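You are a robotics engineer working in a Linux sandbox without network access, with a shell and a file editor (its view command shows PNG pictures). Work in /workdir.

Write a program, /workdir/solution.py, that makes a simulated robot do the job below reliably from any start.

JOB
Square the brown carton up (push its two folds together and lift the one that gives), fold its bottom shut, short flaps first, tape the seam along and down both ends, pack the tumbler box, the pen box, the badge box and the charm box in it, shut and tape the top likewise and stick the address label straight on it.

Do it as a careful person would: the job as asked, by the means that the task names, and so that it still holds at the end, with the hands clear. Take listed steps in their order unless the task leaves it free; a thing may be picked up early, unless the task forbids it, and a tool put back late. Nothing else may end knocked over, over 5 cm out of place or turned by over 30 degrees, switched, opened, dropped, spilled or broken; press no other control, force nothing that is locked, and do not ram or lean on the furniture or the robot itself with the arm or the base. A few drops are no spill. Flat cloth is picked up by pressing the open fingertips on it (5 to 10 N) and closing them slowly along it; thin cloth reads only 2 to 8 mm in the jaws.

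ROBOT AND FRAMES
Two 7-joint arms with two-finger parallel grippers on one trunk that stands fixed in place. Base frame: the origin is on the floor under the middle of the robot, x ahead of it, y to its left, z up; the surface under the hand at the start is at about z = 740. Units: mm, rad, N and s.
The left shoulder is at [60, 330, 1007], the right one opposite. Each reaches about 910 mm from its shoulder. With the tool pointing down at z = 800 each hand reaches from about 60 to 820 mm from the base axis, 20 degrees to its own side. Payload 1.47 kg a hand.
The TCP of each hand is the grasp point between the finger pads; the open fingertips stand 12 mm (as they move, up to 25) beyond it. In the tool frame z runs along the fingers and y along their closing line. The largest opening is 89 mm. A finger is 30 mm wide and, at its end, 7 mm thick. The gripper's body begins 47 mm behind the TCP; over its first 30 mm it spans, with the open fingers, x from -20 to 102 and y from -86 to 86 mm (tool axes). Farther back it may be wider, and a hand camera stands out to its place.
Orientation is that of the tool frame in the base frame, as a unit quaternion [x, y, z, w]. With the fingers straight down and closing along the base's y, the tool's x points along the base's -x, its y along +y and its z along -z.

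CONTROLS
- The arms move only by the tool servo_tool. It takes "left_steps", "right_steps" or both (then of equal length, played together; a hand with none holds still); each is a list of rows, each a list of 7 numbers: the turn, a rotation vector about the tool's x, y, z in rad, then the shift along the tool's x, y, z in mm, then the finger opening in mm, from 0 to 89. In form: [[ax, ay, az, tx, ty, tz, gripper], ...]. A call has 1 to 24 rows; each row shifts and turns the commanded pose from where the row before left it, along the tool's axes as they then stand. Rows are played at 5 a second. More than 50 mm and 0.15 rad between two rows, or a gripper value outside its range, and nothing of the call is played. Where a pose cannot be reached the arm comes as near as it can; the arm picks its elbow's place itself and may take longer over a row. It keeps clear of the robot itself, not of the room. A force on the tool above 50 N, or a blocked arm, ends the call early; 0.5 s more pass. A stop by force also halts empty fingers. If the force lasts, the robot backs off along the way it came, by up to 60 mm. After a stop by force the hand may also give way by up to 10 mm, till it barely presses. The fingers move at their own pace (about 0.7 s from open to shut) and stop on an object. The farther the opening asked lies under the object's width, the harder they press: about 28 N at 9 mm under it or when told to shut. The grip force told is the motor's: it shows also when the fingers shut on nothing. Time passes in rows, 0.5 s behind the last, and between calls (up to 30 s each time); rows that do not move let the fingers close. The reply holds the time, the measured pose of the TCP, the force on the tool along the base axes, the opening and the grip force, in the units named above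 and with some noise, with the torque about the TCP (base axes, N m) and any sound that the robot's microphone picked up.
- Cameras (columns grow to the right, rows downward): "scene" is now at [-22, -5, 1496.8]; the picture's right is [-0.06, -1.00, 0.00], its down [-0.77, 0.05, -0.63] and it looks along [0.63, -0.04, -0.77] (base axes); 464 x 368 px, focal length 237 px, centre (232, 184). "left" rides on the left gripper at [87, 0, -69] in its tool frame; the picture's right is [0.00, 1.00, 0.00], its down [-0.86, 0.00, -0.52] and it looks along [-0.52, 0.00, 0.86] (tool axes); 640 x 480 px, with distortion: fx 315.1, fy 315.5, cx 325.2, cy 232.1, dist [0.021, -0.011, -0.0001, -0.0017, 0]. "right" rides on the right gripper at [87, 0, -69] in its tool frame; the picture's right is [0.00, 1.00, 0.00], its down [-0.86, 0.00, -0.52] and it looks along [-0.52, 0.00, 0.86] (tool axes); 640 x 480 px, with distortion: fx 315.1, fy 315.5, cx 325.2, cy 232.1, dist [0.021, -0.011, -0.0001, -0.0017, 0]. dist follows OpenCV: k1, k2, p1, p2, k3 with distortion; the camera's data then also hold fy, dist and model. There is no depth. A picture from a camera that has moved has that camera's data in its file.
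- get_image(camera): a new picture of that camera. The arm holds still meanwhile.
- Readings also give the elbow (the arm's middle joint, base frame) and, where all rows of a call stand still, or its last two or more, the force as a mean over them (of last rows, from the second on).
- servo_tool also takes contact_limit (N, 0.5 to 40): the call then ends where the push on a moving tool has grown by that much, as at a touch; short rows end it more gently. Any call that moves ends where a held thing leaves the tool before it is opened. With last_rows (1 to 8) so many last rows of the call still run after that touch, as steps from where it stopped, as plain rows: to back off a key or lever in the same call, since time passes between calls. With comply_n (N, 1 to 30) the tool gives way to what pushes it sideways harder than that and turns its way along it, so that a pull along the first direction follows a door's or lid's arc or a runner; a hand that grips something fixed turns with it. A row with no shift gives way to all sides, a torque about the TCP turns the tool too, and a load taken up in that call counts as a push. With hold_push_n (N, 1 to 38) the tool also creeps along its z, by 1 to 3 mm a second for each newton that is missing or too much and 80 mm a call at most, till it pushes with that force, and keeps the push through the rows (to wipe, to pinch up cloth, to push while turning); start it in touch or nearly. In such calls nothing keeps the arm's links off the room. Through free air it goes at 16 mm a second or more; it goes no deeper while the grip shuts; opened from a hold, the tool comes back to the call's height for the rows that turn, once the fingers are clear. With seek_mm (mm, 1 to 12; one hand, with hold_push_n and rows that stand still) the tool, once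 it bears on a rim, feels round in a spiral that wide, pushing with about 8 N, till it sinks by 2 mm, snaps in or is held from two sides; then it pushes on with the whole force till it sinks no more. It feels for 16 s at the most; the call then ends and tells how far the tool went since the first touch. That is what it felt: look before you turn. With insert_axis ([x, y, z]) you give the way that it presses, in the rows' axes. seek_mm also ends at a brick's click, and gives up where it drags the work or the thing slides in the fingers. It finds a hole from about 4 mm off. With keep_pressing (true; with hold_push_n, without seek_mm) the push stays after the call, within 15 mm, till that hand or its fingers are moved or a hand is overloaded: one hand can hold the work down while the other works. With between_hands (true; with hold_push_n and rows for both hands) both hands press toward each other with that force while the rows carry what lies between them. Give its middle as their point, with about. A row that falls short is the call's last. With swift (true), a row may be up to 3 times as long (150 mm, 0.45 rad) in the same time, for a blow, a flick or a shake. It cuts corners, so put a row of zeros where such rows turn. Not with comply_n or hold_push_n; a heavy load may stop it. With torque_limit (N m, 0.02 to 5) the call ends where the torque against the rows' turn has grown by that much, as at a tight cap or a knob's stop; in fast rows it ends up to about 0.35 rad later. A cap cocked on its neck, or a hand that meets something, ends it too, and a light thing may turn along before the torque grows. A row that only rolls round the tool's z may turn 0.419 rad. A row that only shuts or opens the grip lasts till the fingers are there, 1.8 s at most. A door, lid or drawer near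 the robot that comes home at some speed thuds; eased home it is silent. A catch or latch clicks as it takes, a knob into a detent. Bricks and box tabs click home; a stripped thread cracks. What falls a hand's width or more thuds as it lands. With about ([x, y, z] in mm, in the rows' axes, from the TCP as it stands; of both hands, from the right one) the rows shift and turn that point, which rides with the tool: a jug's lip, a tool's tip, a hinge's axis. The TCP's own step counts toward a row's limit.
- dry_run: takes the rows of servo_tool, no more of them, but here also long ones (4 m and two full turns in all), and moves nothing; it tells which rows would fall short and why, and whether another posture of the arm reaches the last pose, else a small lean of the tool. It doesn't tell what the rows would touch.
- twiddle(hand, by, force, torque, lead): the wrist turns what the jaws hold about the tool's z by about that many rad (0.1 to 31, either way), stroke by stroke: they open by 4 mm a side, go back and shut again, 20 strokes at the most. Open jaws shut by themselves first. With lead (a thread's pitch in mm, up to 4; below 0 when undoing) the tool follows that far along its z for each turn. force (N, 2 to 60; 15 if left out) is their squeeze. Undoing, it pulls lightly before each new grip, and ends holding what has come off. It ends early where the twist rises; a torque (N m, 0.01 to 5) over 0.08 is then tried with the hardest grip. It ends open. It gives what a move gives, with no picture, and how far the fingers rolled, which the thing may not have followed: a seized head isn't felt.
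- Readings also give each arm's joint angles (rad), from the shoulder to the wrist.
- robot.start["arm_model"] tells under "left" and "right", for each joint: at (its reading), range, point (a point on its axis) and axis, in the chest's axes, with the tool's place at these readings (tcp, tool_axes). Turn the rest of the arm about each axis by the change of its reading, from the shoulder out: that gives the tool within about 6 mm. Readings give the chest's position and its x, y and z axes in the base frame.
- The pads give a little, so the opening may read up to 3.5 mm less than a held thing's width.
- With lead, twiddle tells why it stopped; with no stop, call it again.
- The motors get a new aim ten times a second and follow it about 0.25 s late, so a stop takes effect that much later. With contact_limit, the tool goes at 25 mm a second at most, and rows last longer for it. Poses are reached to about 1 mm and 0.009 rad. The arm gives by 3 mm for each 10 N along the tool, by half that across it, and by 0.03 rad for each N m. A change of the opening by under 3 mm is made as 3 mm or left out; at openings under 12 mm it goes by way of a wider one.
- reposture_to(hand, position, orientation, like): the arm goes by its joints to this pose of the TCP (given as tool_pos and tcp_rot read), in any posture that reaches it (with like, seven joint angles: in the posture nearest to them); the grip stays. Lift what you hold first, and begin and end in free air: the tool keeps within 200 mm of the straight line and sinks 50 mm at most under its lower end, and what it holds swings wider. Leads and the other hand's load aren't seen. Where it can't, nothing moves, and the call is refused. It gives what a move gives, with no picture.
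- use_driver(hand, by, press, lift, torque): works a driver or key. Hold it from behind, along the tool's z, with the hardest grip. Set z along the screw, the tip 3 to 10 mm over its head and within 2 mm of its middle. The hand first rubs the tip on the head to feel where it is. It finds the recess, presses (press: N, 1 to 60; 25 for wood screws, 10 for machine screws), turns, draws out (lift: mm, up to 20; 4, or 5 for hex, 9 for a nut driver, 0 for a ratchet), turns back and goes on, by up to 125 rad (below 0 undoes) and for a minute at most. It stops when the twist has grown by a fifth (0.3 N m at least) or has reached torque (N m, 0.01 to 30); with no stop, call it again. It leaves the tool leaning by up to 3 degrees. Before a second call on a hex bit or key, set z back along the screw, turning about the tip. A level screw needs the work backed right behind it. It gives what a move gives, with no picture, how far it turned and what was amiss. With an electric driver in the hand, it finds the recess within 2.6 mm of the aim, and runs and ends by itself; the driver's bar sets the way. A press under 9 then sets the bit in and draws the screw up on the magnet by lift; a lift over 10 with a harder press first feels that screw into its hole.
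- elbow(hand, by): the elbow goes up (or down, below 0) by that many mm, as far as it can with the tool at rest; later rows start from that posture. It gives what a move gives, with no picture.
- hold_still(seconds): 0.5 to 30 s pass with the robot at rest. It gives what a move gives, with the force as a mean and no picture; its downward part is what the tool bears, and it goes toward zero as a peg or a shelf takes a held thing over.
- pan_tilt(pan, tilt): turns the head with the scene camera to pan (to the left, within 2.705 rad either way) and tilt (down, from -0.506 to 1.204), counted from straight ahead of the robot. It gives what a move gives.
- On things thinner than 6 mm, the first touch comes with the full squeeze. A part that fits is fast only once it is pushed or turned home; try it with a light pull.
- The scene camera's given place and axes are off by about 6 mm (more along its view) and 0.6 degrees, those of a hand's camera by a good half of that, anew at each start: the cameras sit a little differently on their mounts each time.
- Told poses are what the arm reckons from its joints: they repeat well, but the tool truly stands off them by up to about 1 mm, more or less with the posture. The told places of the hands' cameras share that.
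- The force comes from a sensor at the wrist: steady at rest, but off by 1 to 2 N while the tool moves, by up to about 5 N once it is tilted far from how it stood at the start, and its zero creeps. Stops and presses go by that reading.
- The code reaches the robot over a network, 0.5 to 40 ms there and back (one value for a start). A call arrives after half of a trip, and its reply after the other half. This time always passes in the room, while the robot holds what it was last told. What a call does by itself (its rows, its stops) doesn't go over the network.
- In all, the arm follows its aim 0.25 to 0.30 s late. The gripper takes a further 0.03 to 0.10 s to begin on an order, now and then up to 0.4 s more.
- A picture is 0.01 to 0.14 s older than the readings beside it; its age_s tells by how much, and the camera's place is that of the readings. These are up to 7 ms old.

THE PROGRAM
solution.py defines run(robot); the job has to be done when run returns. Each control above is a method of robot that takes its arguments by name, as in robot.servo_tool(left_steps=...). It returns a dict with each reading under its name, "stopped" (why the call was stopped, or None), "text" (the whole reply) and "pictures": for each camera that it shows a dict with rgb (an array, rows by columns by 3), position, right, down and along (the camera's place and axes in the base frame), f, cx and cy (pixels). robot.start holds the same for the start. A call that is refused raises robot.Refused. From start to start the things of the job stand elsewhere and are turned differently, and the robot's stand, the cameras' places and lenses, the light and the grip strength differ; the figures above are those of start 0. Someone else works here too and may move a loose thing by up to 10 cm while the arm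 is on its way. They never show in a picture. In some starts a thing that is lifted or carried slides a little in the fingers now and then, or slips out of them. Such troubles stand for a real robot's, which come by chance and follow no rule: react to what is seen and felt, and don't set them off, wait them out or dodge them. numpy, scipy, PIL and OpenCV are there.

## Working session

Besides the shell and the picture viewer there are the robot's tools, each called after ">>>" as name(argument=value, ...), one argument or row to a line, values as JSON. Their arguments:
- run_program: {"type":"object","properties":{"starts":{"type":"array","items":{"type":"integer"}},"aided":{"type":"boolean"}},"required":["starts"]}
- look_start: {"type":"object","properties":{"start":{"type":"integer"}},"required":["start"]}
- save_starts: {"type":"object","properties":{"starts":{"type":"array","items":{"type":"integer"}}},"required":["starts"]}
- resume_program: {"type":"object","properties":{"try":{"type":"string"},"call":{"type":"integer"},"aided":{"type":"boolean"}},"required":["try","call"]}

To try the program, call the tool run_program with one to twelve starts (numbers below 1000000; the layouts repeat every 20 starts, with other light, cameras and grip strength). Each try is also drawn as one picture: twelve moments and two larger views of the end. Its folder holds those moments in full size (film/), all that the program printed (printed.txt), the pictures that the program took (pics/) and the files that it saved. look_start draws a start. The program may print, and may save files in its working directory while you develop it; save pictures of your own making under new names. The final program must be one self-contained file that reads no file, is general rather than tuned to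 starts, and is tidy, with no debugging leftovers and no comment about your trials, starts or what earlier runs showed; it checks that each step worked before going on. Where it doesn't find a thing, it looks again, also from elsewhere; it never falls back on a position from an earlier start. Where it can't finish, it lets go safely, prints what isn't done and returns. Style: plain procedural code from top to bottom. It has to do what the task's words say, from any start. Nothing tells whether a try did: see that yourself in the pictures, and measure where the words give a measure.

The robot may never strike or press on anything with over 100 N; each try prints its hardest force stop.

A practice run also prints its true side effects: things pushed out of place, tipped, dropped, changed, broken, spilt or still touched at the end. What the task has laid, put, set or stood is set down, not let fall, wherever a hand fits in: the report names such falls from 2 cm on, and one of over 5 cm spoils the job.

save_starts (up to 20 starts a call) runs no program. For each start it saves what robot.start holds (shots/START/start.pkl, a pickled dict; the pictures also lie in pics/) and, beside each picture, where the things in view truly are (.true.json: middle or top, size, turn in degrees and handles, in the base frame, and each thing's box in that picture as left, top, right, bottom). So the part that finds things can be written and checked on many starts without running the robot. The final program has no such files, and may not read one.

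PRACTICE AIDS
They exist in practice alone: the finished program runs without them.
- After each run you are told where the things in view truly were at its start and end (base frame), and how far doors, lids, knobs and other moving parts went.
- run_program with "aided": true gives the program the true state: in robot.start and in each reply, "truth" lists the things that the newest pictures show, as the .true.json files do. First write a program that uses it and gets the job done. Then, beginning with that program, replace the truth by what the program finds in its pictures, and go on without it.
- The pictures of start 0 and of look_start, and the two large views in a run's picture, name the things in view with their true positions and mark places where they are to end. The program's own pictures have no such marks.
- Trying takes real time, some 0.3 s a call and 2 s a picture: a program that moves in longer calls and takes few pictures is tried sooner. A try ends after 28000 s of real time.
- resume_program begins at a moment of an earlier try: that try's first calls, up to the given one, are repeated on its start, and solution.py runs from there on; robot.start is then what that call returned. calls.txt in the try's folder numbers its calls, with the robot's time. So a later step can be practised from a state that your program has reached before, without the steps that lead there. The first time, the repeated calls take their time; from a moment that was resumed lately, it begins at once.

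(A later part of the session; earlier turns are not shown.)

>>> run_program(
  starts=[0,20,40,60],
)

```text
start 0: the program ran to its end; ended at 115 s after 56 calls; force stops 0; side effects: none; picture: runs/022_start0/film.png
truly, at the start (base frame, mm): brown carton middle [440.0, -160.0, 742.0], turned -90.0 degrees; tumbler box middle [538.0, 242.0, 768.0], turned -148.0 degrees; brown carton inside top [395.0, -160.0, 828.0], turned -90.0 degrees; pen box middle [388.0, 87.0, 752.0], turned -77.0 degrees; badge box middle [618.0, -77.0, 755.0], turned 21.0 degrees; charm box middle [511.0, 8.0, 752.0], turned 122.0 degrees; address label middle [650.0, 75.0, 830.0], turned -90.0 degrees; brown carton back bottom flap middle [346.0, -330.0, 752.0], turned to 0.0 degrees (shut 90.0, open 0.0); brown carton back wall middle [440.0, -330.0, 752.0], turned to 178.0 degrees (shut 90.0, open 0.0); brown carton front bottom flap middle [346.0, -160.0, 742.0], turned to 0.0 degrees (shut 90.0, open 0.0); brown carton left bottom flap middle [350.0, -125.0, 749.0], turned to 0.0 degrees (shut 90.0, open 0.0); brown carton left wall middle [440.0, -125.0, 749.0], turned to 2.0 degrees (shut 90.0, open 0.0); brown carton back top flap middle [534.0, -330.0, 752.0], turned to 0.0 degrees (shut 90.0, open 0.0); brown carton front top flap middle [534.0, -160.0, 742.0], turned to 0.0 degrees (shut 90.0, open 0.0); brown carton left top flap middle [530.0, -125.0, 749.0], turned to 0.0 degrees (shut 90.0, open 0.0); label block middle [650.0, 75.0, 785.0], turned -90.0 degrees
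truly, at the end (base frame, mm): brown carton middle [440.0, -160.0, 742.0], turned -90.0 degrees; tumbler box middle [538.0, 242.0, 768.0], turned -148.0 degrees; brown carton inside top [395.0, -160.0, 828.0], turned -90.0 degrees; pen box middle [388.0, 87.0, 752.0], turned -77.0 degrees; badge box middle [618.0, -77.0, 755.0], turned 21.0 degrees; charm box middle [511.0, 8.0, 752.0], turned 122.0 degrees; address label middle [650.0, 75.0, 830.0], turned -90.0 degrees; blue tape gun middle [474.0, -591.0, 769.0], turned 10.0 degrees; brown carton right wall middle [440.0, -365.0, 745.0], turned to 2.0 degrees (shut 90.0, open 0.0); brown carton right bottom flap middle [350.0, -365.0, 745.0], turned to -0.0 degrees (shut 90.0, open 0.0); brown carton right top flap middle [530.0, -365.0, 745.0], turned to -0.0 degrees (shut 90.0, open 0.0); brown carton back wall middle [440.0, -330.0, 752.0], turned to 178.0 degrees (shut 90.0, open 0.0); brown carton back bottom flap middle [346.0, -330.0, 752.0], turned to 0.0 degrees (shut 90.0, open 0.0); brown carton back top flap middle [534.0, -330.0, 752.0], turned to 0.0 degrees (shut 90.0, open 0.0)
truly, parts that move: brown carton back bottom flap turns from 90 (shut) to 0 (open) degrees: 0 at the start, 0 to 0 on the way, 0 at the end; brown carton back wall turns from 90 (shut) to 0 (open) degrees: 178 at the start, 178 to 178 on the way, 178 at the end; brown carton front bottom flap turns from 90 (shut) to 0 (open) degrees: 0 at the start, 0 to 0 on the way, 0 at the end; brown carton left bottom flap turns from 90 (shut) to 0 (open) degrees: 0 at the start, 0 to 0 on the way, 0 at the end; brown carton left wall turns from 90 (shut) to 0 (open) degrees: 2 at the start, 2 to 2 on the way, 2 at the end; brown carton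 back top flap turns from 90 (shut) to 0 (open) degrees: 0 at the start, 0 to 0 on the way, 0 at the end; brown carton front top flap turns from 90 (shut) to 0 (open) degrees: 0 at the start, 0 to 0 on the way, 0 at the end; brown carton left top flap turns from 90 (shut) to 0 (open) degrees: 0 at the start, 0 to 0 on the way, 0 at the end
, 0.831, 0.618] [99.9, -353.9, 1301.1] 53.4
[0.724, -0.339, -0.85, 2.435, 1.96, 0.489, 0.489] [38.0, -402.0, 1295.0] 54.4
[0.559, -0.487, -0.394, 2.58, 2.59, 0.323, -0.065] [-9.1, -396.9, 1289.0] 55.5
[0.07, -0.581, 0.412, 2.669, 3.067, 0.326, -0.241] [-62.1, -318.1, 1278.0] 57.5
[-0.386, -1.101, 1.311, 2.566, 3.049, 0.164, 0.403] [-157.0, -187.2, 1152.1] 58.7
   short right [ 4.3 -7.1  6.5] 1.4 [-0.4, -1.162, 1.382, 2.543, 3.081, 0.143, 0.438] 83]
[-0.4, -1.162, 1.382, 2.543, 3.081, 0.143, 0.438] [-163.9, -178.8, 1132.1] 59.4
   short right [ 4.4 -7.2 51.6] 1.3 [-0.398, -1.161, 1.381, 2.543, 3.081, 0.143, 0.438] 83]
[-0.398, -1.161, 1.381, 2.543, 3.081, 0.143, 0.438] [-164.1, -180.0, 1132.9] 60.2
back [-0.667, -0.12, -0.065, 2.208, 0.25, 0.902, -1.049]
--- 30 120 [ 470 -230  848]
   reach right [0.51, -0.6, -1.22, 2.37, -0.24, 0.67, -0.75] [0.49, -0.586, -1.204, 2.375, -0.218, 0.656, -0.77] t 69.9
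0.2988133430480957 every row is in reach ['stopped', 'text', 'every row is in reach', 'pictures']
[0.792, -0.428, -0.927, 2.498, 1.436, 0.269, 1.005] [25.0, -426.1, 1287.1] 75.5
[0.654, -0.553, -0.621, 2.594, 1.293, 0.094, 1.194] [-15.1, -426.1, 1278.8] 76.6
[1.131, -0.745, -0.517, 2.789, 1.281, -0.532, 1.367] [13.1, -490.2, 1253.1] 77.8
[1.339, -0.459, -0.253, 2.805, 1.354, -0.841, 1.648] [53.0, -414.9, 1292.0] 78.9
[1.461, -0.014, -0.035, 2.592, 1.527, -1.1, 1.728] [67.0, -281.9, 1301.1] 80.1
[1.48, 0.105, -0.007, 2.527, 1.559, -1.141, 1.73] [68.1, -246.9, 1293.0] 80.8
[1.473, 0.239, -0.002, 2.58, 1.47, -1.15, 1.941] [72.1, -210.0, 1279.1] 82.0
back [1.45, -1.513, -1.042, 1.885, 1.761, -1.527, -3.06]
--- 30 112 [ 520 -230  848]
   reach right [0.51, -0.6, -1.22, 2.37, -0.24, 0.67, -0.75] [0.496, -0.586, -1.211, 2.374, -0.227, 0.656, -0.764] t 93.9
3.096090316772461 every row is in reach ['stopped', 'text', 'every row is in reach', 'pictures']
[1.028, -0.37, -1.086, 2.381, 1.74, 0.129, 0.826] [57.0, -425.1, 1288.9] 98.8
[0.951, -0.449, -0.824, 2.379, 1.845, -0.089, 0.733] [36.1, -430.0, 1286.1] 99.8
[0.007, -0.38, 0.274, 2.388, 2.735, -0.047, 0.131] [-2.0, -316.0, 1298.0] 100.9
[-0.538, -0.665, 1.134, 2.374, 2.737, -0.113, 0.504] [-55.9, -205.2, 1251.2] 102.2
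[-0.707, -0.88, 1.581, 2.154, 2.649, -0.356, 0.803] [-78.1, -143.1, 1193.0] 104.2
[-0.759, -0.869, 1.768, 2.138, 2.382, -0.445, 1.115] [-71.8, -133.9, 1188.0] 105.3
[-0.792, -0.937, 1.887, 2.211, 2.229, -0.394, 1.396] [-76.9, -120.0, 1167.0] 106.7
back [1.442, -1.497, -1.052, 1.883, 1.778, -1.515, -3.063]

start 20: the program ran to its end; ended at 116 s after 56 calls; force stops 0; side effects: none; picture: runs/022_start20/film.png
truly, at the start (base frame, mm): brown carton middle [440.0, -160.0, 742.0], turned -90.0 degrees; tumbler box middle [538.0, 242.0, 768.0], turned -148.0 degrees; brown carton inside top [395.0, -160.0, 828.0], turned -90.0 degrees; pen box middle [388.0, 87.0, 752.0], turned -77.0 degrees; badge box middle [618.0, -77.0, 755.0], turned 21.0 degrees; charm box middle [511.0, 8.0, 752.0], turned 122.0 degrees; address label middle [650.0, 75.0, 830.0], turned -90.0 degrees; brown carton left wall middle [440.0, -125.0, 749.0], turned to 2.0 degrees (shut 90.0, open 0.0); brown carton left bottom flap middle [350.0, -125.0, 749.0], turned to 0.0 degrees (shut 90.0, open 0.0); brown carton front bottom flap middle [346.0, -160.0, 742.0], turned to 0.0 degrees (shut 90.0, open 0.0); brown carton left top flap middle [530.0, -125.0, 749.0], turned to 0.0 degrees (shut 90.0, open 0.0); brown carton front top flap middle [534.0, -160.0, 742.0], turned to 0.0 degrees (shut 90.0, open 0.0); brown carton back wall middle [440.0, -330.0, 752.0], turned to 178.0 degrees (shut 90.0, open 0.0); brown carton back bottom flap middle [346.0, -330.0, 752.0], turned to 0.0 degrees (shut 90.0, open 0.0); brown carton back top flap middle [534.0, -330.0, 752.0], turned to 0.0 degrees (shut 90.0, open 0.0); label block middle [650.0, 75.0, 785.0],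 turned -90.0 degrees
truly, at the end (base frame, mm): brown carton middle [440.0, -160.0, 742.0], turned -90.0 degrees; tumbler box middle [538.0, 242.0, 768.0], turned -148.0 degrees; brown carton inside top [395.0, -160.0, 828.0], turned -90.0 degrees; pen box middle [388.0, 87.0, 752.0], turned -77.0 degrees; badge box middle [618.0, -77.0, 755.0], turned 21.0 degrees; charm box middle [511.0, 8.0, 752.0], turned 122.0 degrees; address label middle [650.0, 75.0, 830.0], turned -90.0 degrees; blue tape gun middle [474.0, -591.0, 769.0], turned 10.0 degrees; brown carton right wall middle [440.0, -365.0, 745.0], turned to 2.0 degrees (shut 90.0, open 0.0); brown carton right bottom flap middle [350.0, -365.0, 745.0], turned to -0.0 degrees (shut 90.0, open 0.0); brown carton right top flap middle [530.0, -365.0, 745.0], turned to -0.0 degrees (shut 90.0, open 0.0); brown carton back wall middle [440.0, -330.0, 752.0], turned to 178.0 degrees (shut 90.0, open 0.0); brown carton back bottom flap middle [346.0, -330.0, 752.0], turned to 0.0 degrees (shut 90.0, open 0.0); brown carton back top flap middle [534.0, -330.0, 752.0], turned to 0.0 degrees (shut 90.0, open 0.0)
truly, parts that move: brown carton left wall turns from 90 (shut) to 0 (open) degrees: 2 at the start, 2 to 2 on the way, 2 at the end; brown carton left bottom flap turns from 90 (shut) to 0 (open) degrees: 0 at the start, 0 to 0 on the way, 0 at the end; brown carton front bottom flap turns from 90 (shut) to 0 (open) degrees: 0 at the start, 0 to 0 on the way, 0 at the end; brown carton left top flap turns from 90 (shut) to 0 (open) degrees: 0 at the start, 0 to 0 on the way, 0 at the end; brown carton front top flap turns from 90 (shut) to 0 (open) degrees: 0 at the start, 0 to 0 on the way, 0 at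 the end; brown carton back wall turns from 90 (shut) to 0 (open) degrees: 178 at the start, 178 to 178 on the way, 178 at the end; brown carton back bottom flap turns from 90 (shut) to 0 (open) degrees: 0 at the start, 0 to 0 on the way, 0 at the end; brown carton back top flap turns from 90 (shut) to 0 (open) degrees: 0 at the start, 0 to 0 on the way, 0 at the end
7, 0.621] [96.0, -357.1, 1300.8] 54.4
[0.714, -0.333, -0.848, 2.436, 1.958, 0.506, 0.487] [38.0, -401.0, 1294.8] 55.4
[0.553, -0.487, -0.387, 2.581, 2.581, 0.321, -0.054] [-10.0, -396.9, 1289.0] 56.6
[0.065, -0.583, 0.417, 2.672, 3.068, 0.33, -0.243] [-61.9, -316.9, 1278.1] 57.8
[-0.386, -1.101, 1.309, 2.566, 3.063, 0.166, 0.391] [-157.0, -187.0, 1151.9] 59.1
   short right [ 4.3 -7.9  6.7] 1.2 [-0.398, -1.168, 1.382, 2.545, 3.081, 0.145, 0.438] 2]
[-0.398, -1.168, 1.382, 2.545, 3.081, 0.145, 0.438] [-165.1, -179.0, 1131.0] 59.9
   short right [ 4.4 -8.  51.8] 1.2 [-0.398, -1.166, 1.382, 2.546, 3.081, 0.145, 0.438] 2]
[-0.398, -1.166, 1.382, 2.546, 3.081, 0.145, 0.438] [-164.9, -180.0, 1132.0] 60.7
back [-0.658, -0.12, -0.075, 2.206, 0.25, 0.908, -1.049]
--- 30 120 [ 470 -230  848]
   reach right [0.51, -0.6, -1.22, 2.37, -0.24, 0.67, -0.75] [0.494, -0.581, -1.208, 2.37, -0.22, 0.661, -0.764] t 70.3
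0.42956089973449707 every row is in reach ['stopped', 'text', 'every row is in reach', 'pictures']
[0.794, -0.442, -0.925, 2.505, 1.433, 0.265, 1.005] [22.0, -427.9, 1284.7] 75.1
[0.665, -0.553, -0.63, 2.59, 1.307, 0.089, 1.171] [-14.0, -427.0, 1279.2] 76.1
[1.15, -0.754, -0.529, 2.787, 1.283, -0.545, 1.36] [15.9, -494.1, 1252.0] 77.3
[1.367, -0.461, -0.281, 2.81, 1.342, -0.859, 1.653] [56.9, -416.9, 1291.9] 78.5
[1.491, -0.016, -0.07, 2.583, 1.538, -1.091, 1.712] [67.1, -283.0, 1301.1] 80.5
[1.513, 0.105, -0.038, 2.529, 1.559, -1.141, 1.737] [66.9, -247.1, 1292.9] 81.5
[1.503, 0.236, -0.033, 2.583, 1.468, -1.145, 1.939] [69.9, -211.1, 1279.7] 82.4
back [1.428, -1.489, -1.065, 1.894, 1.787, -1.494, -3.065]
--- 30 112 [ 520 -230  848]
   reach right [0.51, -0.6, -1.22, 2.37, -0.24, 0.67, -0.75] [0.494, -0.586, -1.206, 2.374, -0.227, 0.66, -0.759] t 94.7
2.698997735977173 every row is in reach ['stopped', 'text', 'every row is in reach', 'pictures']
[1.037, -0.379, -1.093, 2.382, 1.71, 0.122, 0.846] [56.0, -427.0, 1287.9] 99.5
[0.892, -0.424, -0.784, 2.375, 1.92, -0.056, 0.667] [34.0, -421.1, 1289.1] 100.7
[0.038, -0.379, 0.244, 2.384, 2.717, -0.052, 0.14] [-0.8, -319.9, 1298.1] 103.0
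[-0.539, -0.667, 1.133, 2.374, 2.745, -0.11, 0.508] [-56.1, -204.8, 1250.9] 104.3
[-0.71, -0.874, 1.593, 2.154, 2.63, -0.367, 0.815] [-77.1, -143.0, 1193.9] 105.5
[-0.749, -0.866, 1.763, 2.15, 2.363, -0.435, 1.131] [-72.9, -136.2, 1189.0] 106.9
[-0.808, -0.918, 1.904, 2.206, 2.206, -0.414, 1.414] [-71.9, -119.9, 1170.9] 108.4
back [1.45, -1.524, -1.04, 1.888, 1.756, -1.529, -3.063]

start 40: the program ran to its end; ended at 115 s after 56 calls; force stops 0; side effects: none; picture: runs/022_start40/film.png
truly, at the start (base frame, mm): brown carton middle [440.0, -160.0, 742.0], turned -90.0 degrees; tumbler box middle [538.0, 242.0, 768.0], turned -148.0 degrees; brown carton inside top [395.0, -160.0, 828.0], turned -90.0 degrees; pen box middle [388.0, 87.0, 752.0], turned -77.0 degrees; badge box middle [618.0, -77.0, 755.0], turned 21.0 degrees; charm box middle [511.0, 8.0, 752.0], turned 122.0 degrees; address label middle [650.0, 75.0, 830.0], turned -90.0 degrees; brown carton left wall middle [440.0, -125.0, 749.0], turned to 2.0 degrees (shut 90.0, open 0.0); brown carton left bottom flap middle [350.0, -125.0, 749.0], turned to 0.0 degrees (shut 90.0, open 0.0); brown carton front bottom flap middle [346.0, -160.0, 742.0], turned to 0.0 degrees (shut 90.0, open 0.0); brown carton left top flap middle [530.0, -125.0, 749.0], turned to 0.0 degrees (shut 90.0, open 0.0); brown carton front top flap middle [534.0, -160.0, 742.0], turned to 0.0 degrees (shut 90.0, open 0.0); brown carton back wall middle [440.0, -330.0, 752.0], turned to 178.0 degrees (shut 90.0, open 0.0); brown carton back bottom flap middle [346.0, -330.0, 752.0], turned to 0.0 degrees (shut 90.0, open 0.0); brown carton back top flap middle [534.0, -330.0, 752.0], turned to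 0.0 degrees (shut 90.0, open 0.0); label block middle [650.0, 75.0, 785.0], turned -90.0 degrees
truly, at the end (base frame, mm): brown carton middle [440.0, -160.0, 742.0], turned -90.0 degrees; tumbler box middle [538.0, 242.0, 768.0], turned -148.0 degrees; brown carton inside top [395.0, -160.0, 828.0], turned -90.0 degrees; pen box middle [388.0, 87.0, 752.0], turned -77.0 degrees; badge box middle [618.0, -77.0, 755.0], turned 21.0 degrees; charm box middle [511.0, 8.0, 752.0], turned 122.0 degrees; address label middle [650.0, 75.0, 830.0], turned -90.0 degrees; blue tape gun middle [474.0, -591.0, 769.0], turned 10.0 degrees; brown carton right wall middle [440.0, -365.0, 745.0], turned to 2.0 degrees (shut 90.0, open 0.0); brown carton right bottom flap middle [350.0, -365.0, 745.0], turned to -0.0 degrees (shut 90.0, open 0.0); brown carton right top flap middle [530.0, -365.0, 745.0], turned to -0.0 degrees (shut 90.0, open 0.0); brown carton back wall middle [440.0, -330.0, 752.0], turned to 178.0 degrees (shut 90.0, open 0.0); brown carton back bottom flap middle [346.0, -330.0, 752.0], turned to 0.0 degrees (shut 90.0, open 0.0); brown carton back top flap middle [534.0, -330.0, 752.0], turned to 0.0 degrees (shut 90.0, open 0.0)
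truly, parts that move: brown carton left wall turns from 90 (shut) to 0 (open) degrees: 2 at the start, 2 to 2 on the way, 2 at the end; brown carton left bottom flap turns from 90 (shut) to 0 (open) degrees: 0 at the start, 0 to 0 on the way, 0 at the end; brown carton front bottom flap turns from 90 (shut) to 0 (open) degrees: 0 at the start, 0 to 0 on the way, 0 at the end; brown carton left top flap turns from 90 (shut) to 0 (open) degrees: 0 at the start, 0 to 0 on the way, 0 at the end; brown carton front top flap turns from 90 (shut) to 0 (open) degrees: 0 at the start, 0 to 0 on the way, 0 at the end; brown carton back wall turns from 90 (shut) to 0 (open) degrees: 178 at the start, 178 to 178 on the way, 178 at the end; brown carton back bottom flap turns from 90 (shut) to 0 (open) degrees: 0 at the start, 0 to 0 on the way, 0 at the end; brown carton back top flap turns from 90 (shut) to 0 (open) degrees: 0 at the start, 0 to 0 on the way, 0 at the end
, 0.62] [97.0, -356.2, 1301.1] 54.8
[0.719, -0.333, -0.853, 2.438, 1.967, 0.506, 0.478] [38.1, -402.2, 1294.9] 56.0
[0.557, -0.487, -0.391, 2.581, 2.58, 0.321, -0.054] [-9.0, -397.0, 1289.0] 57.2
[0.056, -0.581, 0.424, 2.669, 3.061, 0.328, -0.232] [-62.0, -315.0, 1277.9] 58.5
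[-0.386, -1.096, 1.309, 2.559, 3.061, 0.155, 0.389] [-157.0, -187.2, 1152.9] 59.9
   short right [ 2.7 -5.4  5.4] 1.2 [-0.396, -1.164, 1.386, 2.541, 3.079, 0.138, 0.442] 2]
[-0.396, -1.164, 1.386, 2.541, 3.079, 0.138, 0.442] [-164.9, -180.1, 1130.9] 60.7
   short right [ 2.9 -6.  50.7] 1.3 [-0.394, -1.162, 1.384, 2.541, 3.077, 0.138, 0.44] 2]
[-0.394, -1.162, 1.384, 2.541, 3.077, 0.138, 0.44] [-164.9, -179.9, 1132.0] 61.5
back [-0.675, -0.122, -0.058, 2.206, 0.248, 0.902, -1.047]
--- 30 120 [ 470 -230  848]
   reach right [0.51, -0.6, -1.22, 2.37, -0.24, 0.66, -0.75] [0.497, -0.583, -1.21, 2.37, -0.218, 0.665, -0.77] t 71.3
0.33128857612609863 every row is in reach ['stopped', 'text', 'every row is in reach', 'pictures']
[0.815, -0.438, -0.942, 2.496, 1.449, 0.257, 0.988] [25.0, -429.0, 1284.9] 76.1
[0.66, -0.553, -0.621, 2.595, 1.293, 0.084, 1.196] [-14.1, -425.9, 1279.0] 77.1
[1.126, -0.75, -0.513, 2.791, 1.281, -0.525, 1.363] [11.9, -491.1, 1253.0] 78.3
[1.335, -0.459, -0.255, 2.81, 1.342, -0.843, 1.658] [52.9, -414.9, 1292.1] 79.7
[1.461, -0.017, -0.035, 2.587, 1.536, -1.096, 1.716] [67.1, -282.8, 1300.9] 80.9
[1.48, 0.106, -0.007, 2.527, 1.555, -1.141, 1.735] [68.0, -247.0, 1293.2] 81.8
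[1.531, 0.239, -0.063, 2.58, 1.473, -1.14, 1.939] [68.0, -210.1, 1279.0] 82.8
back [1.445, -1.515, -1.044, 1.888, 1.763, -1.518, -3.061]
--- 30 112 [ 520 -230  848]
   reach right [0.51, -0.6, -1.22, 2.37, -0.24, 0.66, -0.75] [0.497, -0.585, -1.211, 2.37, -0.218, 0.663, -0.768] t 94.6
3.043609857559204 every row is in reach ['stopped', 'text', 'every row is in reach', 'pictures']
[1.04, -0.37, -1.093, 2.374, 1.772, 0.117, 0.792] [58.1, -426.0, 1289.1] 99.4
[0.92, -0.435, -0.805, 2.377, 1.895, -0.068, 0.684] [35.0, -424.9, 1288.0] 100.6
[0.016, -0.377, 0.271, 2.381, 2.721, -0.058, 0.147] [-1.1, -317.0, 1298.2] 101.8
[-0.541, -0.672, 1.133, 2.375, 2.749, -0.106, 0.497] [-56.9, -204.1, 1249.9] 103.1
[-0.709, -0.869, 1.599, 2.155, 2.606, -0.368, 0.85] [-77.0, -143.9, 1194.9] 104.3
[-0.75, -0.871, 1.751, 2.138, 2.417, -0.433, 1.068] [-73.0, -134.9, 1189.0] 105.6
[-0.799, -0.932, 1.904, 2.224, 2.169, -0.401, 1.466] [-75.1, -119.0, 1168.1] 106.9
back [1.433, -1.494, -1.051, 1.888, 1.778, -1.515, -3.063]

start 60: the program ran to its end; ended at 120 s after 56 calls; force stops 0; side effects: none; picture: runs/022_start60/film.png
truly, at the start (base frame, mm): brown carton middle [440.0, -160.0, 742.0], turned -90.0 degrees; tumbler box middle [538.0, 242.0, 768.0], turned -148.0 degrees; brown carton inside top [395.0, -160.0, 828.0], turned -90.0 degrees; pen box middle [388.0, 87.0, 752.0], turned -77.0 degrees; badge box middle [618.0, -77.0, 755.0], turned 21.0 degrees; charm box middle [511.0, 8.0, 752.0], turned 122.0 degrees; address label middle [650.0, 75.0, 830.0], turned -90.0 degrees; brown carton back wall middle [440.0, -330.0, 752.0], turned to 178.0 degrees (shut 90.0, open 0.0); brown carton back bottom flap middle [346.0, -330.0, 752.0], turned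 to 0.0 degrees (shut 90.0, open 0.0); brown carton back top flap middle [534.0, -330.0, 752.0], turned to 0.0 degrees (shut 90.0, open 0.0); brown carton left wall middle [440.0, -125.0, 749.0], turned to 2.0 degrees (shut 90.0, open 0.0); brown carton front bottom flap middle [346.0, -160.0, 742.0], turned to 0.0 degrees (shut 90.0, open 0.0); brown carton left bottom flap middle [350.0, -125.0, 749.0], turned to 0.0 degrees (shut 90.0, open 0.0); brown carton front top flap middle [534.0, -160.0, 742.0], turned to 0.0 degrees (shut 90.0, open 0.0); label block middle [650.0, 75.0, 785.0], turned -90.0 degrees; brown carton left top flap middle [530.0, -125.0, 749.0], turned to 0.0 degrees (shut 90.0, open 0.0)
truly, at the end (base frame, mm): brown carton middle [440.0, -160.0, 742.0], turned -90.0 degrees; tumbler box middle [538.0, 242.0, 768.0], turned -148.0 degrees; brown carton inside top [395.0, -160.0, 828.0], turned -90.0 degrees; pen box middle [388.0, 87.0, 752.0], turned -77.0 degrees; badge box middle [618.0, -77.0, 755.0], turned 21.0 degrees; charm box middle [511.0, 8.0, 752.0], turned 122.0 degrees; address label middle [650.0, 75.0, 830.0], turned -90.0 degrees; blue tape gun middle [474.0, -591.0, 769.0], turned 10.0 degrees; brown carton right wall middle [440.0, -365.0, 745.0], turned to 2.0 degrees (shut 90.0, open 0.0); brown carton right bottom flap middle [350.0, -365.0, 745.0], turned to -0.0 degrees (shut 90.0, open 0.0); brown carton right top flap middle [530.0, -365.0, 745.0], turned to -0.0 degrees (shut 90.0, open 0.0); brown carton back wall middle [440.0, -330.0, 752.0], turned to 178.0 degrees (shut 90.0, open 0.0); brown carton back bottom flap middle [346.0, -330.0, 752.0], turned to 0.0 degrees (shut 90.0, open 0.0); brown carton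 back top flap middle [534.0, -330.0, 752.0], turned to 0.0 degrees (shut 90.0, open 0.0)
truly, parts that move: brown carton back wall turns from 90 (shut) to 0 (open) degrees: 178 at the start, 178 to 178 on the way, 178 at the end; brown carton back bottom flap turns from 90 (shut) to 0 (open) degrees: 0 at the start, 0 to 0 on the way, 0 at the end; brown carton back top flap turns from 90 (shut) to 0 (open) degrees: 0 at the start, 0 to 0 on the way, 0 at the end; brown carton left wall turns from 90 (shut) to 0 (open) degrees: 2 at the start, 2 to 2 on the way, 2 at the end; brown carton front bottom flap turns from 90 (shut) to 0 (open) degrees: 0 at the start, 0 to 0 on the way, 0 at the end; brown carton left bottom flap turns from 90 (shut) to 0 (open) degrees: 0 at the start, 0 to 0 on the way, 0 at the end; brown carton front top flap turns from 90 (shut) to 0 (open) degrees: 0 at the start, 0 to 0 on the way, 0 at the end; brown carton left top flap turns from 90 (shut) to 0 (open) degrees: 0 at the start, 0 to 0 on the way, 0 at the end
276, -1.107, 2.211, -0.059, 0.885, -0.82] t 51.7
3.0349957942962646 every row is in reach ['stopped', 'text', 'every row is in reach', 'pictures']
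[0.661, -0.047, -0.97, 2.384, 1.951, 0.826, 0.614] [99.0, -355.1, 1300.8] 56.6
[0.71, -0.33, -0.845, 2.436, 1.969, 0.506, 0.482] [37.9, -400.0, 1295.2] 57.7
[0.552, -0.489, -0.386, 2.583, 2.578, 0.321, -0.052] [-10.0, -396.1, 1289.0] 58.9
[0.052, -0.585, 0.429, 2.67, 3.067, 0.33, -0.232] [-62.9, -314.1, 1278.0] 60.1
[-0.379, -1.1, 1.306, 2.567, 3.058, 0.168, 0.389] [-158.0, -188.0, 1151.9] 62.1
[-0.398, -1.162, 1.384, 2.539, 3.081, 0.14, 0.435] [-164.0, -180.0, 1133.0] 62.9
[-0.4, -1.164, 1.388, 2.541, 3.081, 0.141, 0.44] [-163.9, -178.9, 1131.1] 64.5
back [-0.646, -0.122, -0.089, 2.21, 0.251, 0.906, -1.054]
--- 30 120 [ 470 -230  848]
   reach right [0.5, -0.6, -1.22, 2.37, -0.24, 0.67, -0.75] [0.494, -0.586, -1.21, 2.374, -0.22, 0.66, -0.77] t 74.0
0.31722307205200195 every row is in reach ['stopped', 'text', 'every row is in reach', 'pictures']
[0.796, -0.429, -0.925, 2.498, 1.424, 0.265, 1.019] [25.0, -426.1, 1287.1] 78.8
[0.672, -0.559, -0.634, 2.592, 1.319, 0.08, 1.159] [-14.0, -429.1, 1278.1] 79.8
[1.133, -0.747, -0.513, 2.782, 1.307, -0.531, 1.346] [13.0, -491.1, 1252.9] 81.0
[1.342, -0.463, -0.267, 2.808, 1.344, -0.843, 1.648] [54.2, -416.0, 1292.1] 83.0
[1.471, -0.012, -0.044, 2.585, 1.534, -1.094, 1.716] [67.0, -282.0, 1301.1] 84.2
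[1.491, 0.101, -0.017, 2.534, 1.553, -1.143, 1.74] [67.9, -248.0, 1293.0] 84.9
[1.482, 0.243, -0.01, 2.574, 1.47, -1.154, 1.939] [70.9, -209.1, 1279.2] 86.7
back [1.445, -1.51, -1.047, 1.887, 1.768, -1.522, -3.06]
--- 30 112 [ 520 -230  848]
   reach right [0.5, -0.6, -1.22, 2.37, -0.24, 0.67, -0.75] [0.496, -0.586, -1.208, 2.372, -0.223, 0.661, -0.766] t 98.2
3.363354444503784 every row is in reach ['stopped', 'text', 'every row is in reach', 'pictures']
[1.035, -0.37, -1.087, 2.375, 1.756, 0.119, 0.806] [57.8, -424.9, 1288.8] 103.0
[0.934, -0.442, -0.817, 2.381, 1.857, -0.07, 0.723] [34.8, -427.0, 1286.9] 104.1
[0.009, -0.384, 0.276, 2.389, 2.723, -0.051, 0.148] [-2.8, -315.9, 1298.2] 105.3
[-0.541, -0.661, 1.134, 2.372, 2.742, -0.113, 0.501] [-55.1, -206.1, 1252.0] 106.5
[-0.698, -0.887, 1.557, 2.152, 2.716, -0.353, 0.73] [-80.0, -143.9, 1193.0] 108.4
[-0.759, -0.885, 1.758, 2.133, 2.412, -0.435, 1.08] [-74.2, -132.0, 1185.0] 109.8
[-0.796, -0.932, 1.901, 2.224, 2.182, -0.398, 1.452] [-75.7, -120.0, 1168.0] 111.0
back [1.433, -1.491, -1.059, 1.892, 1.784, -1.506, -3.06]
```

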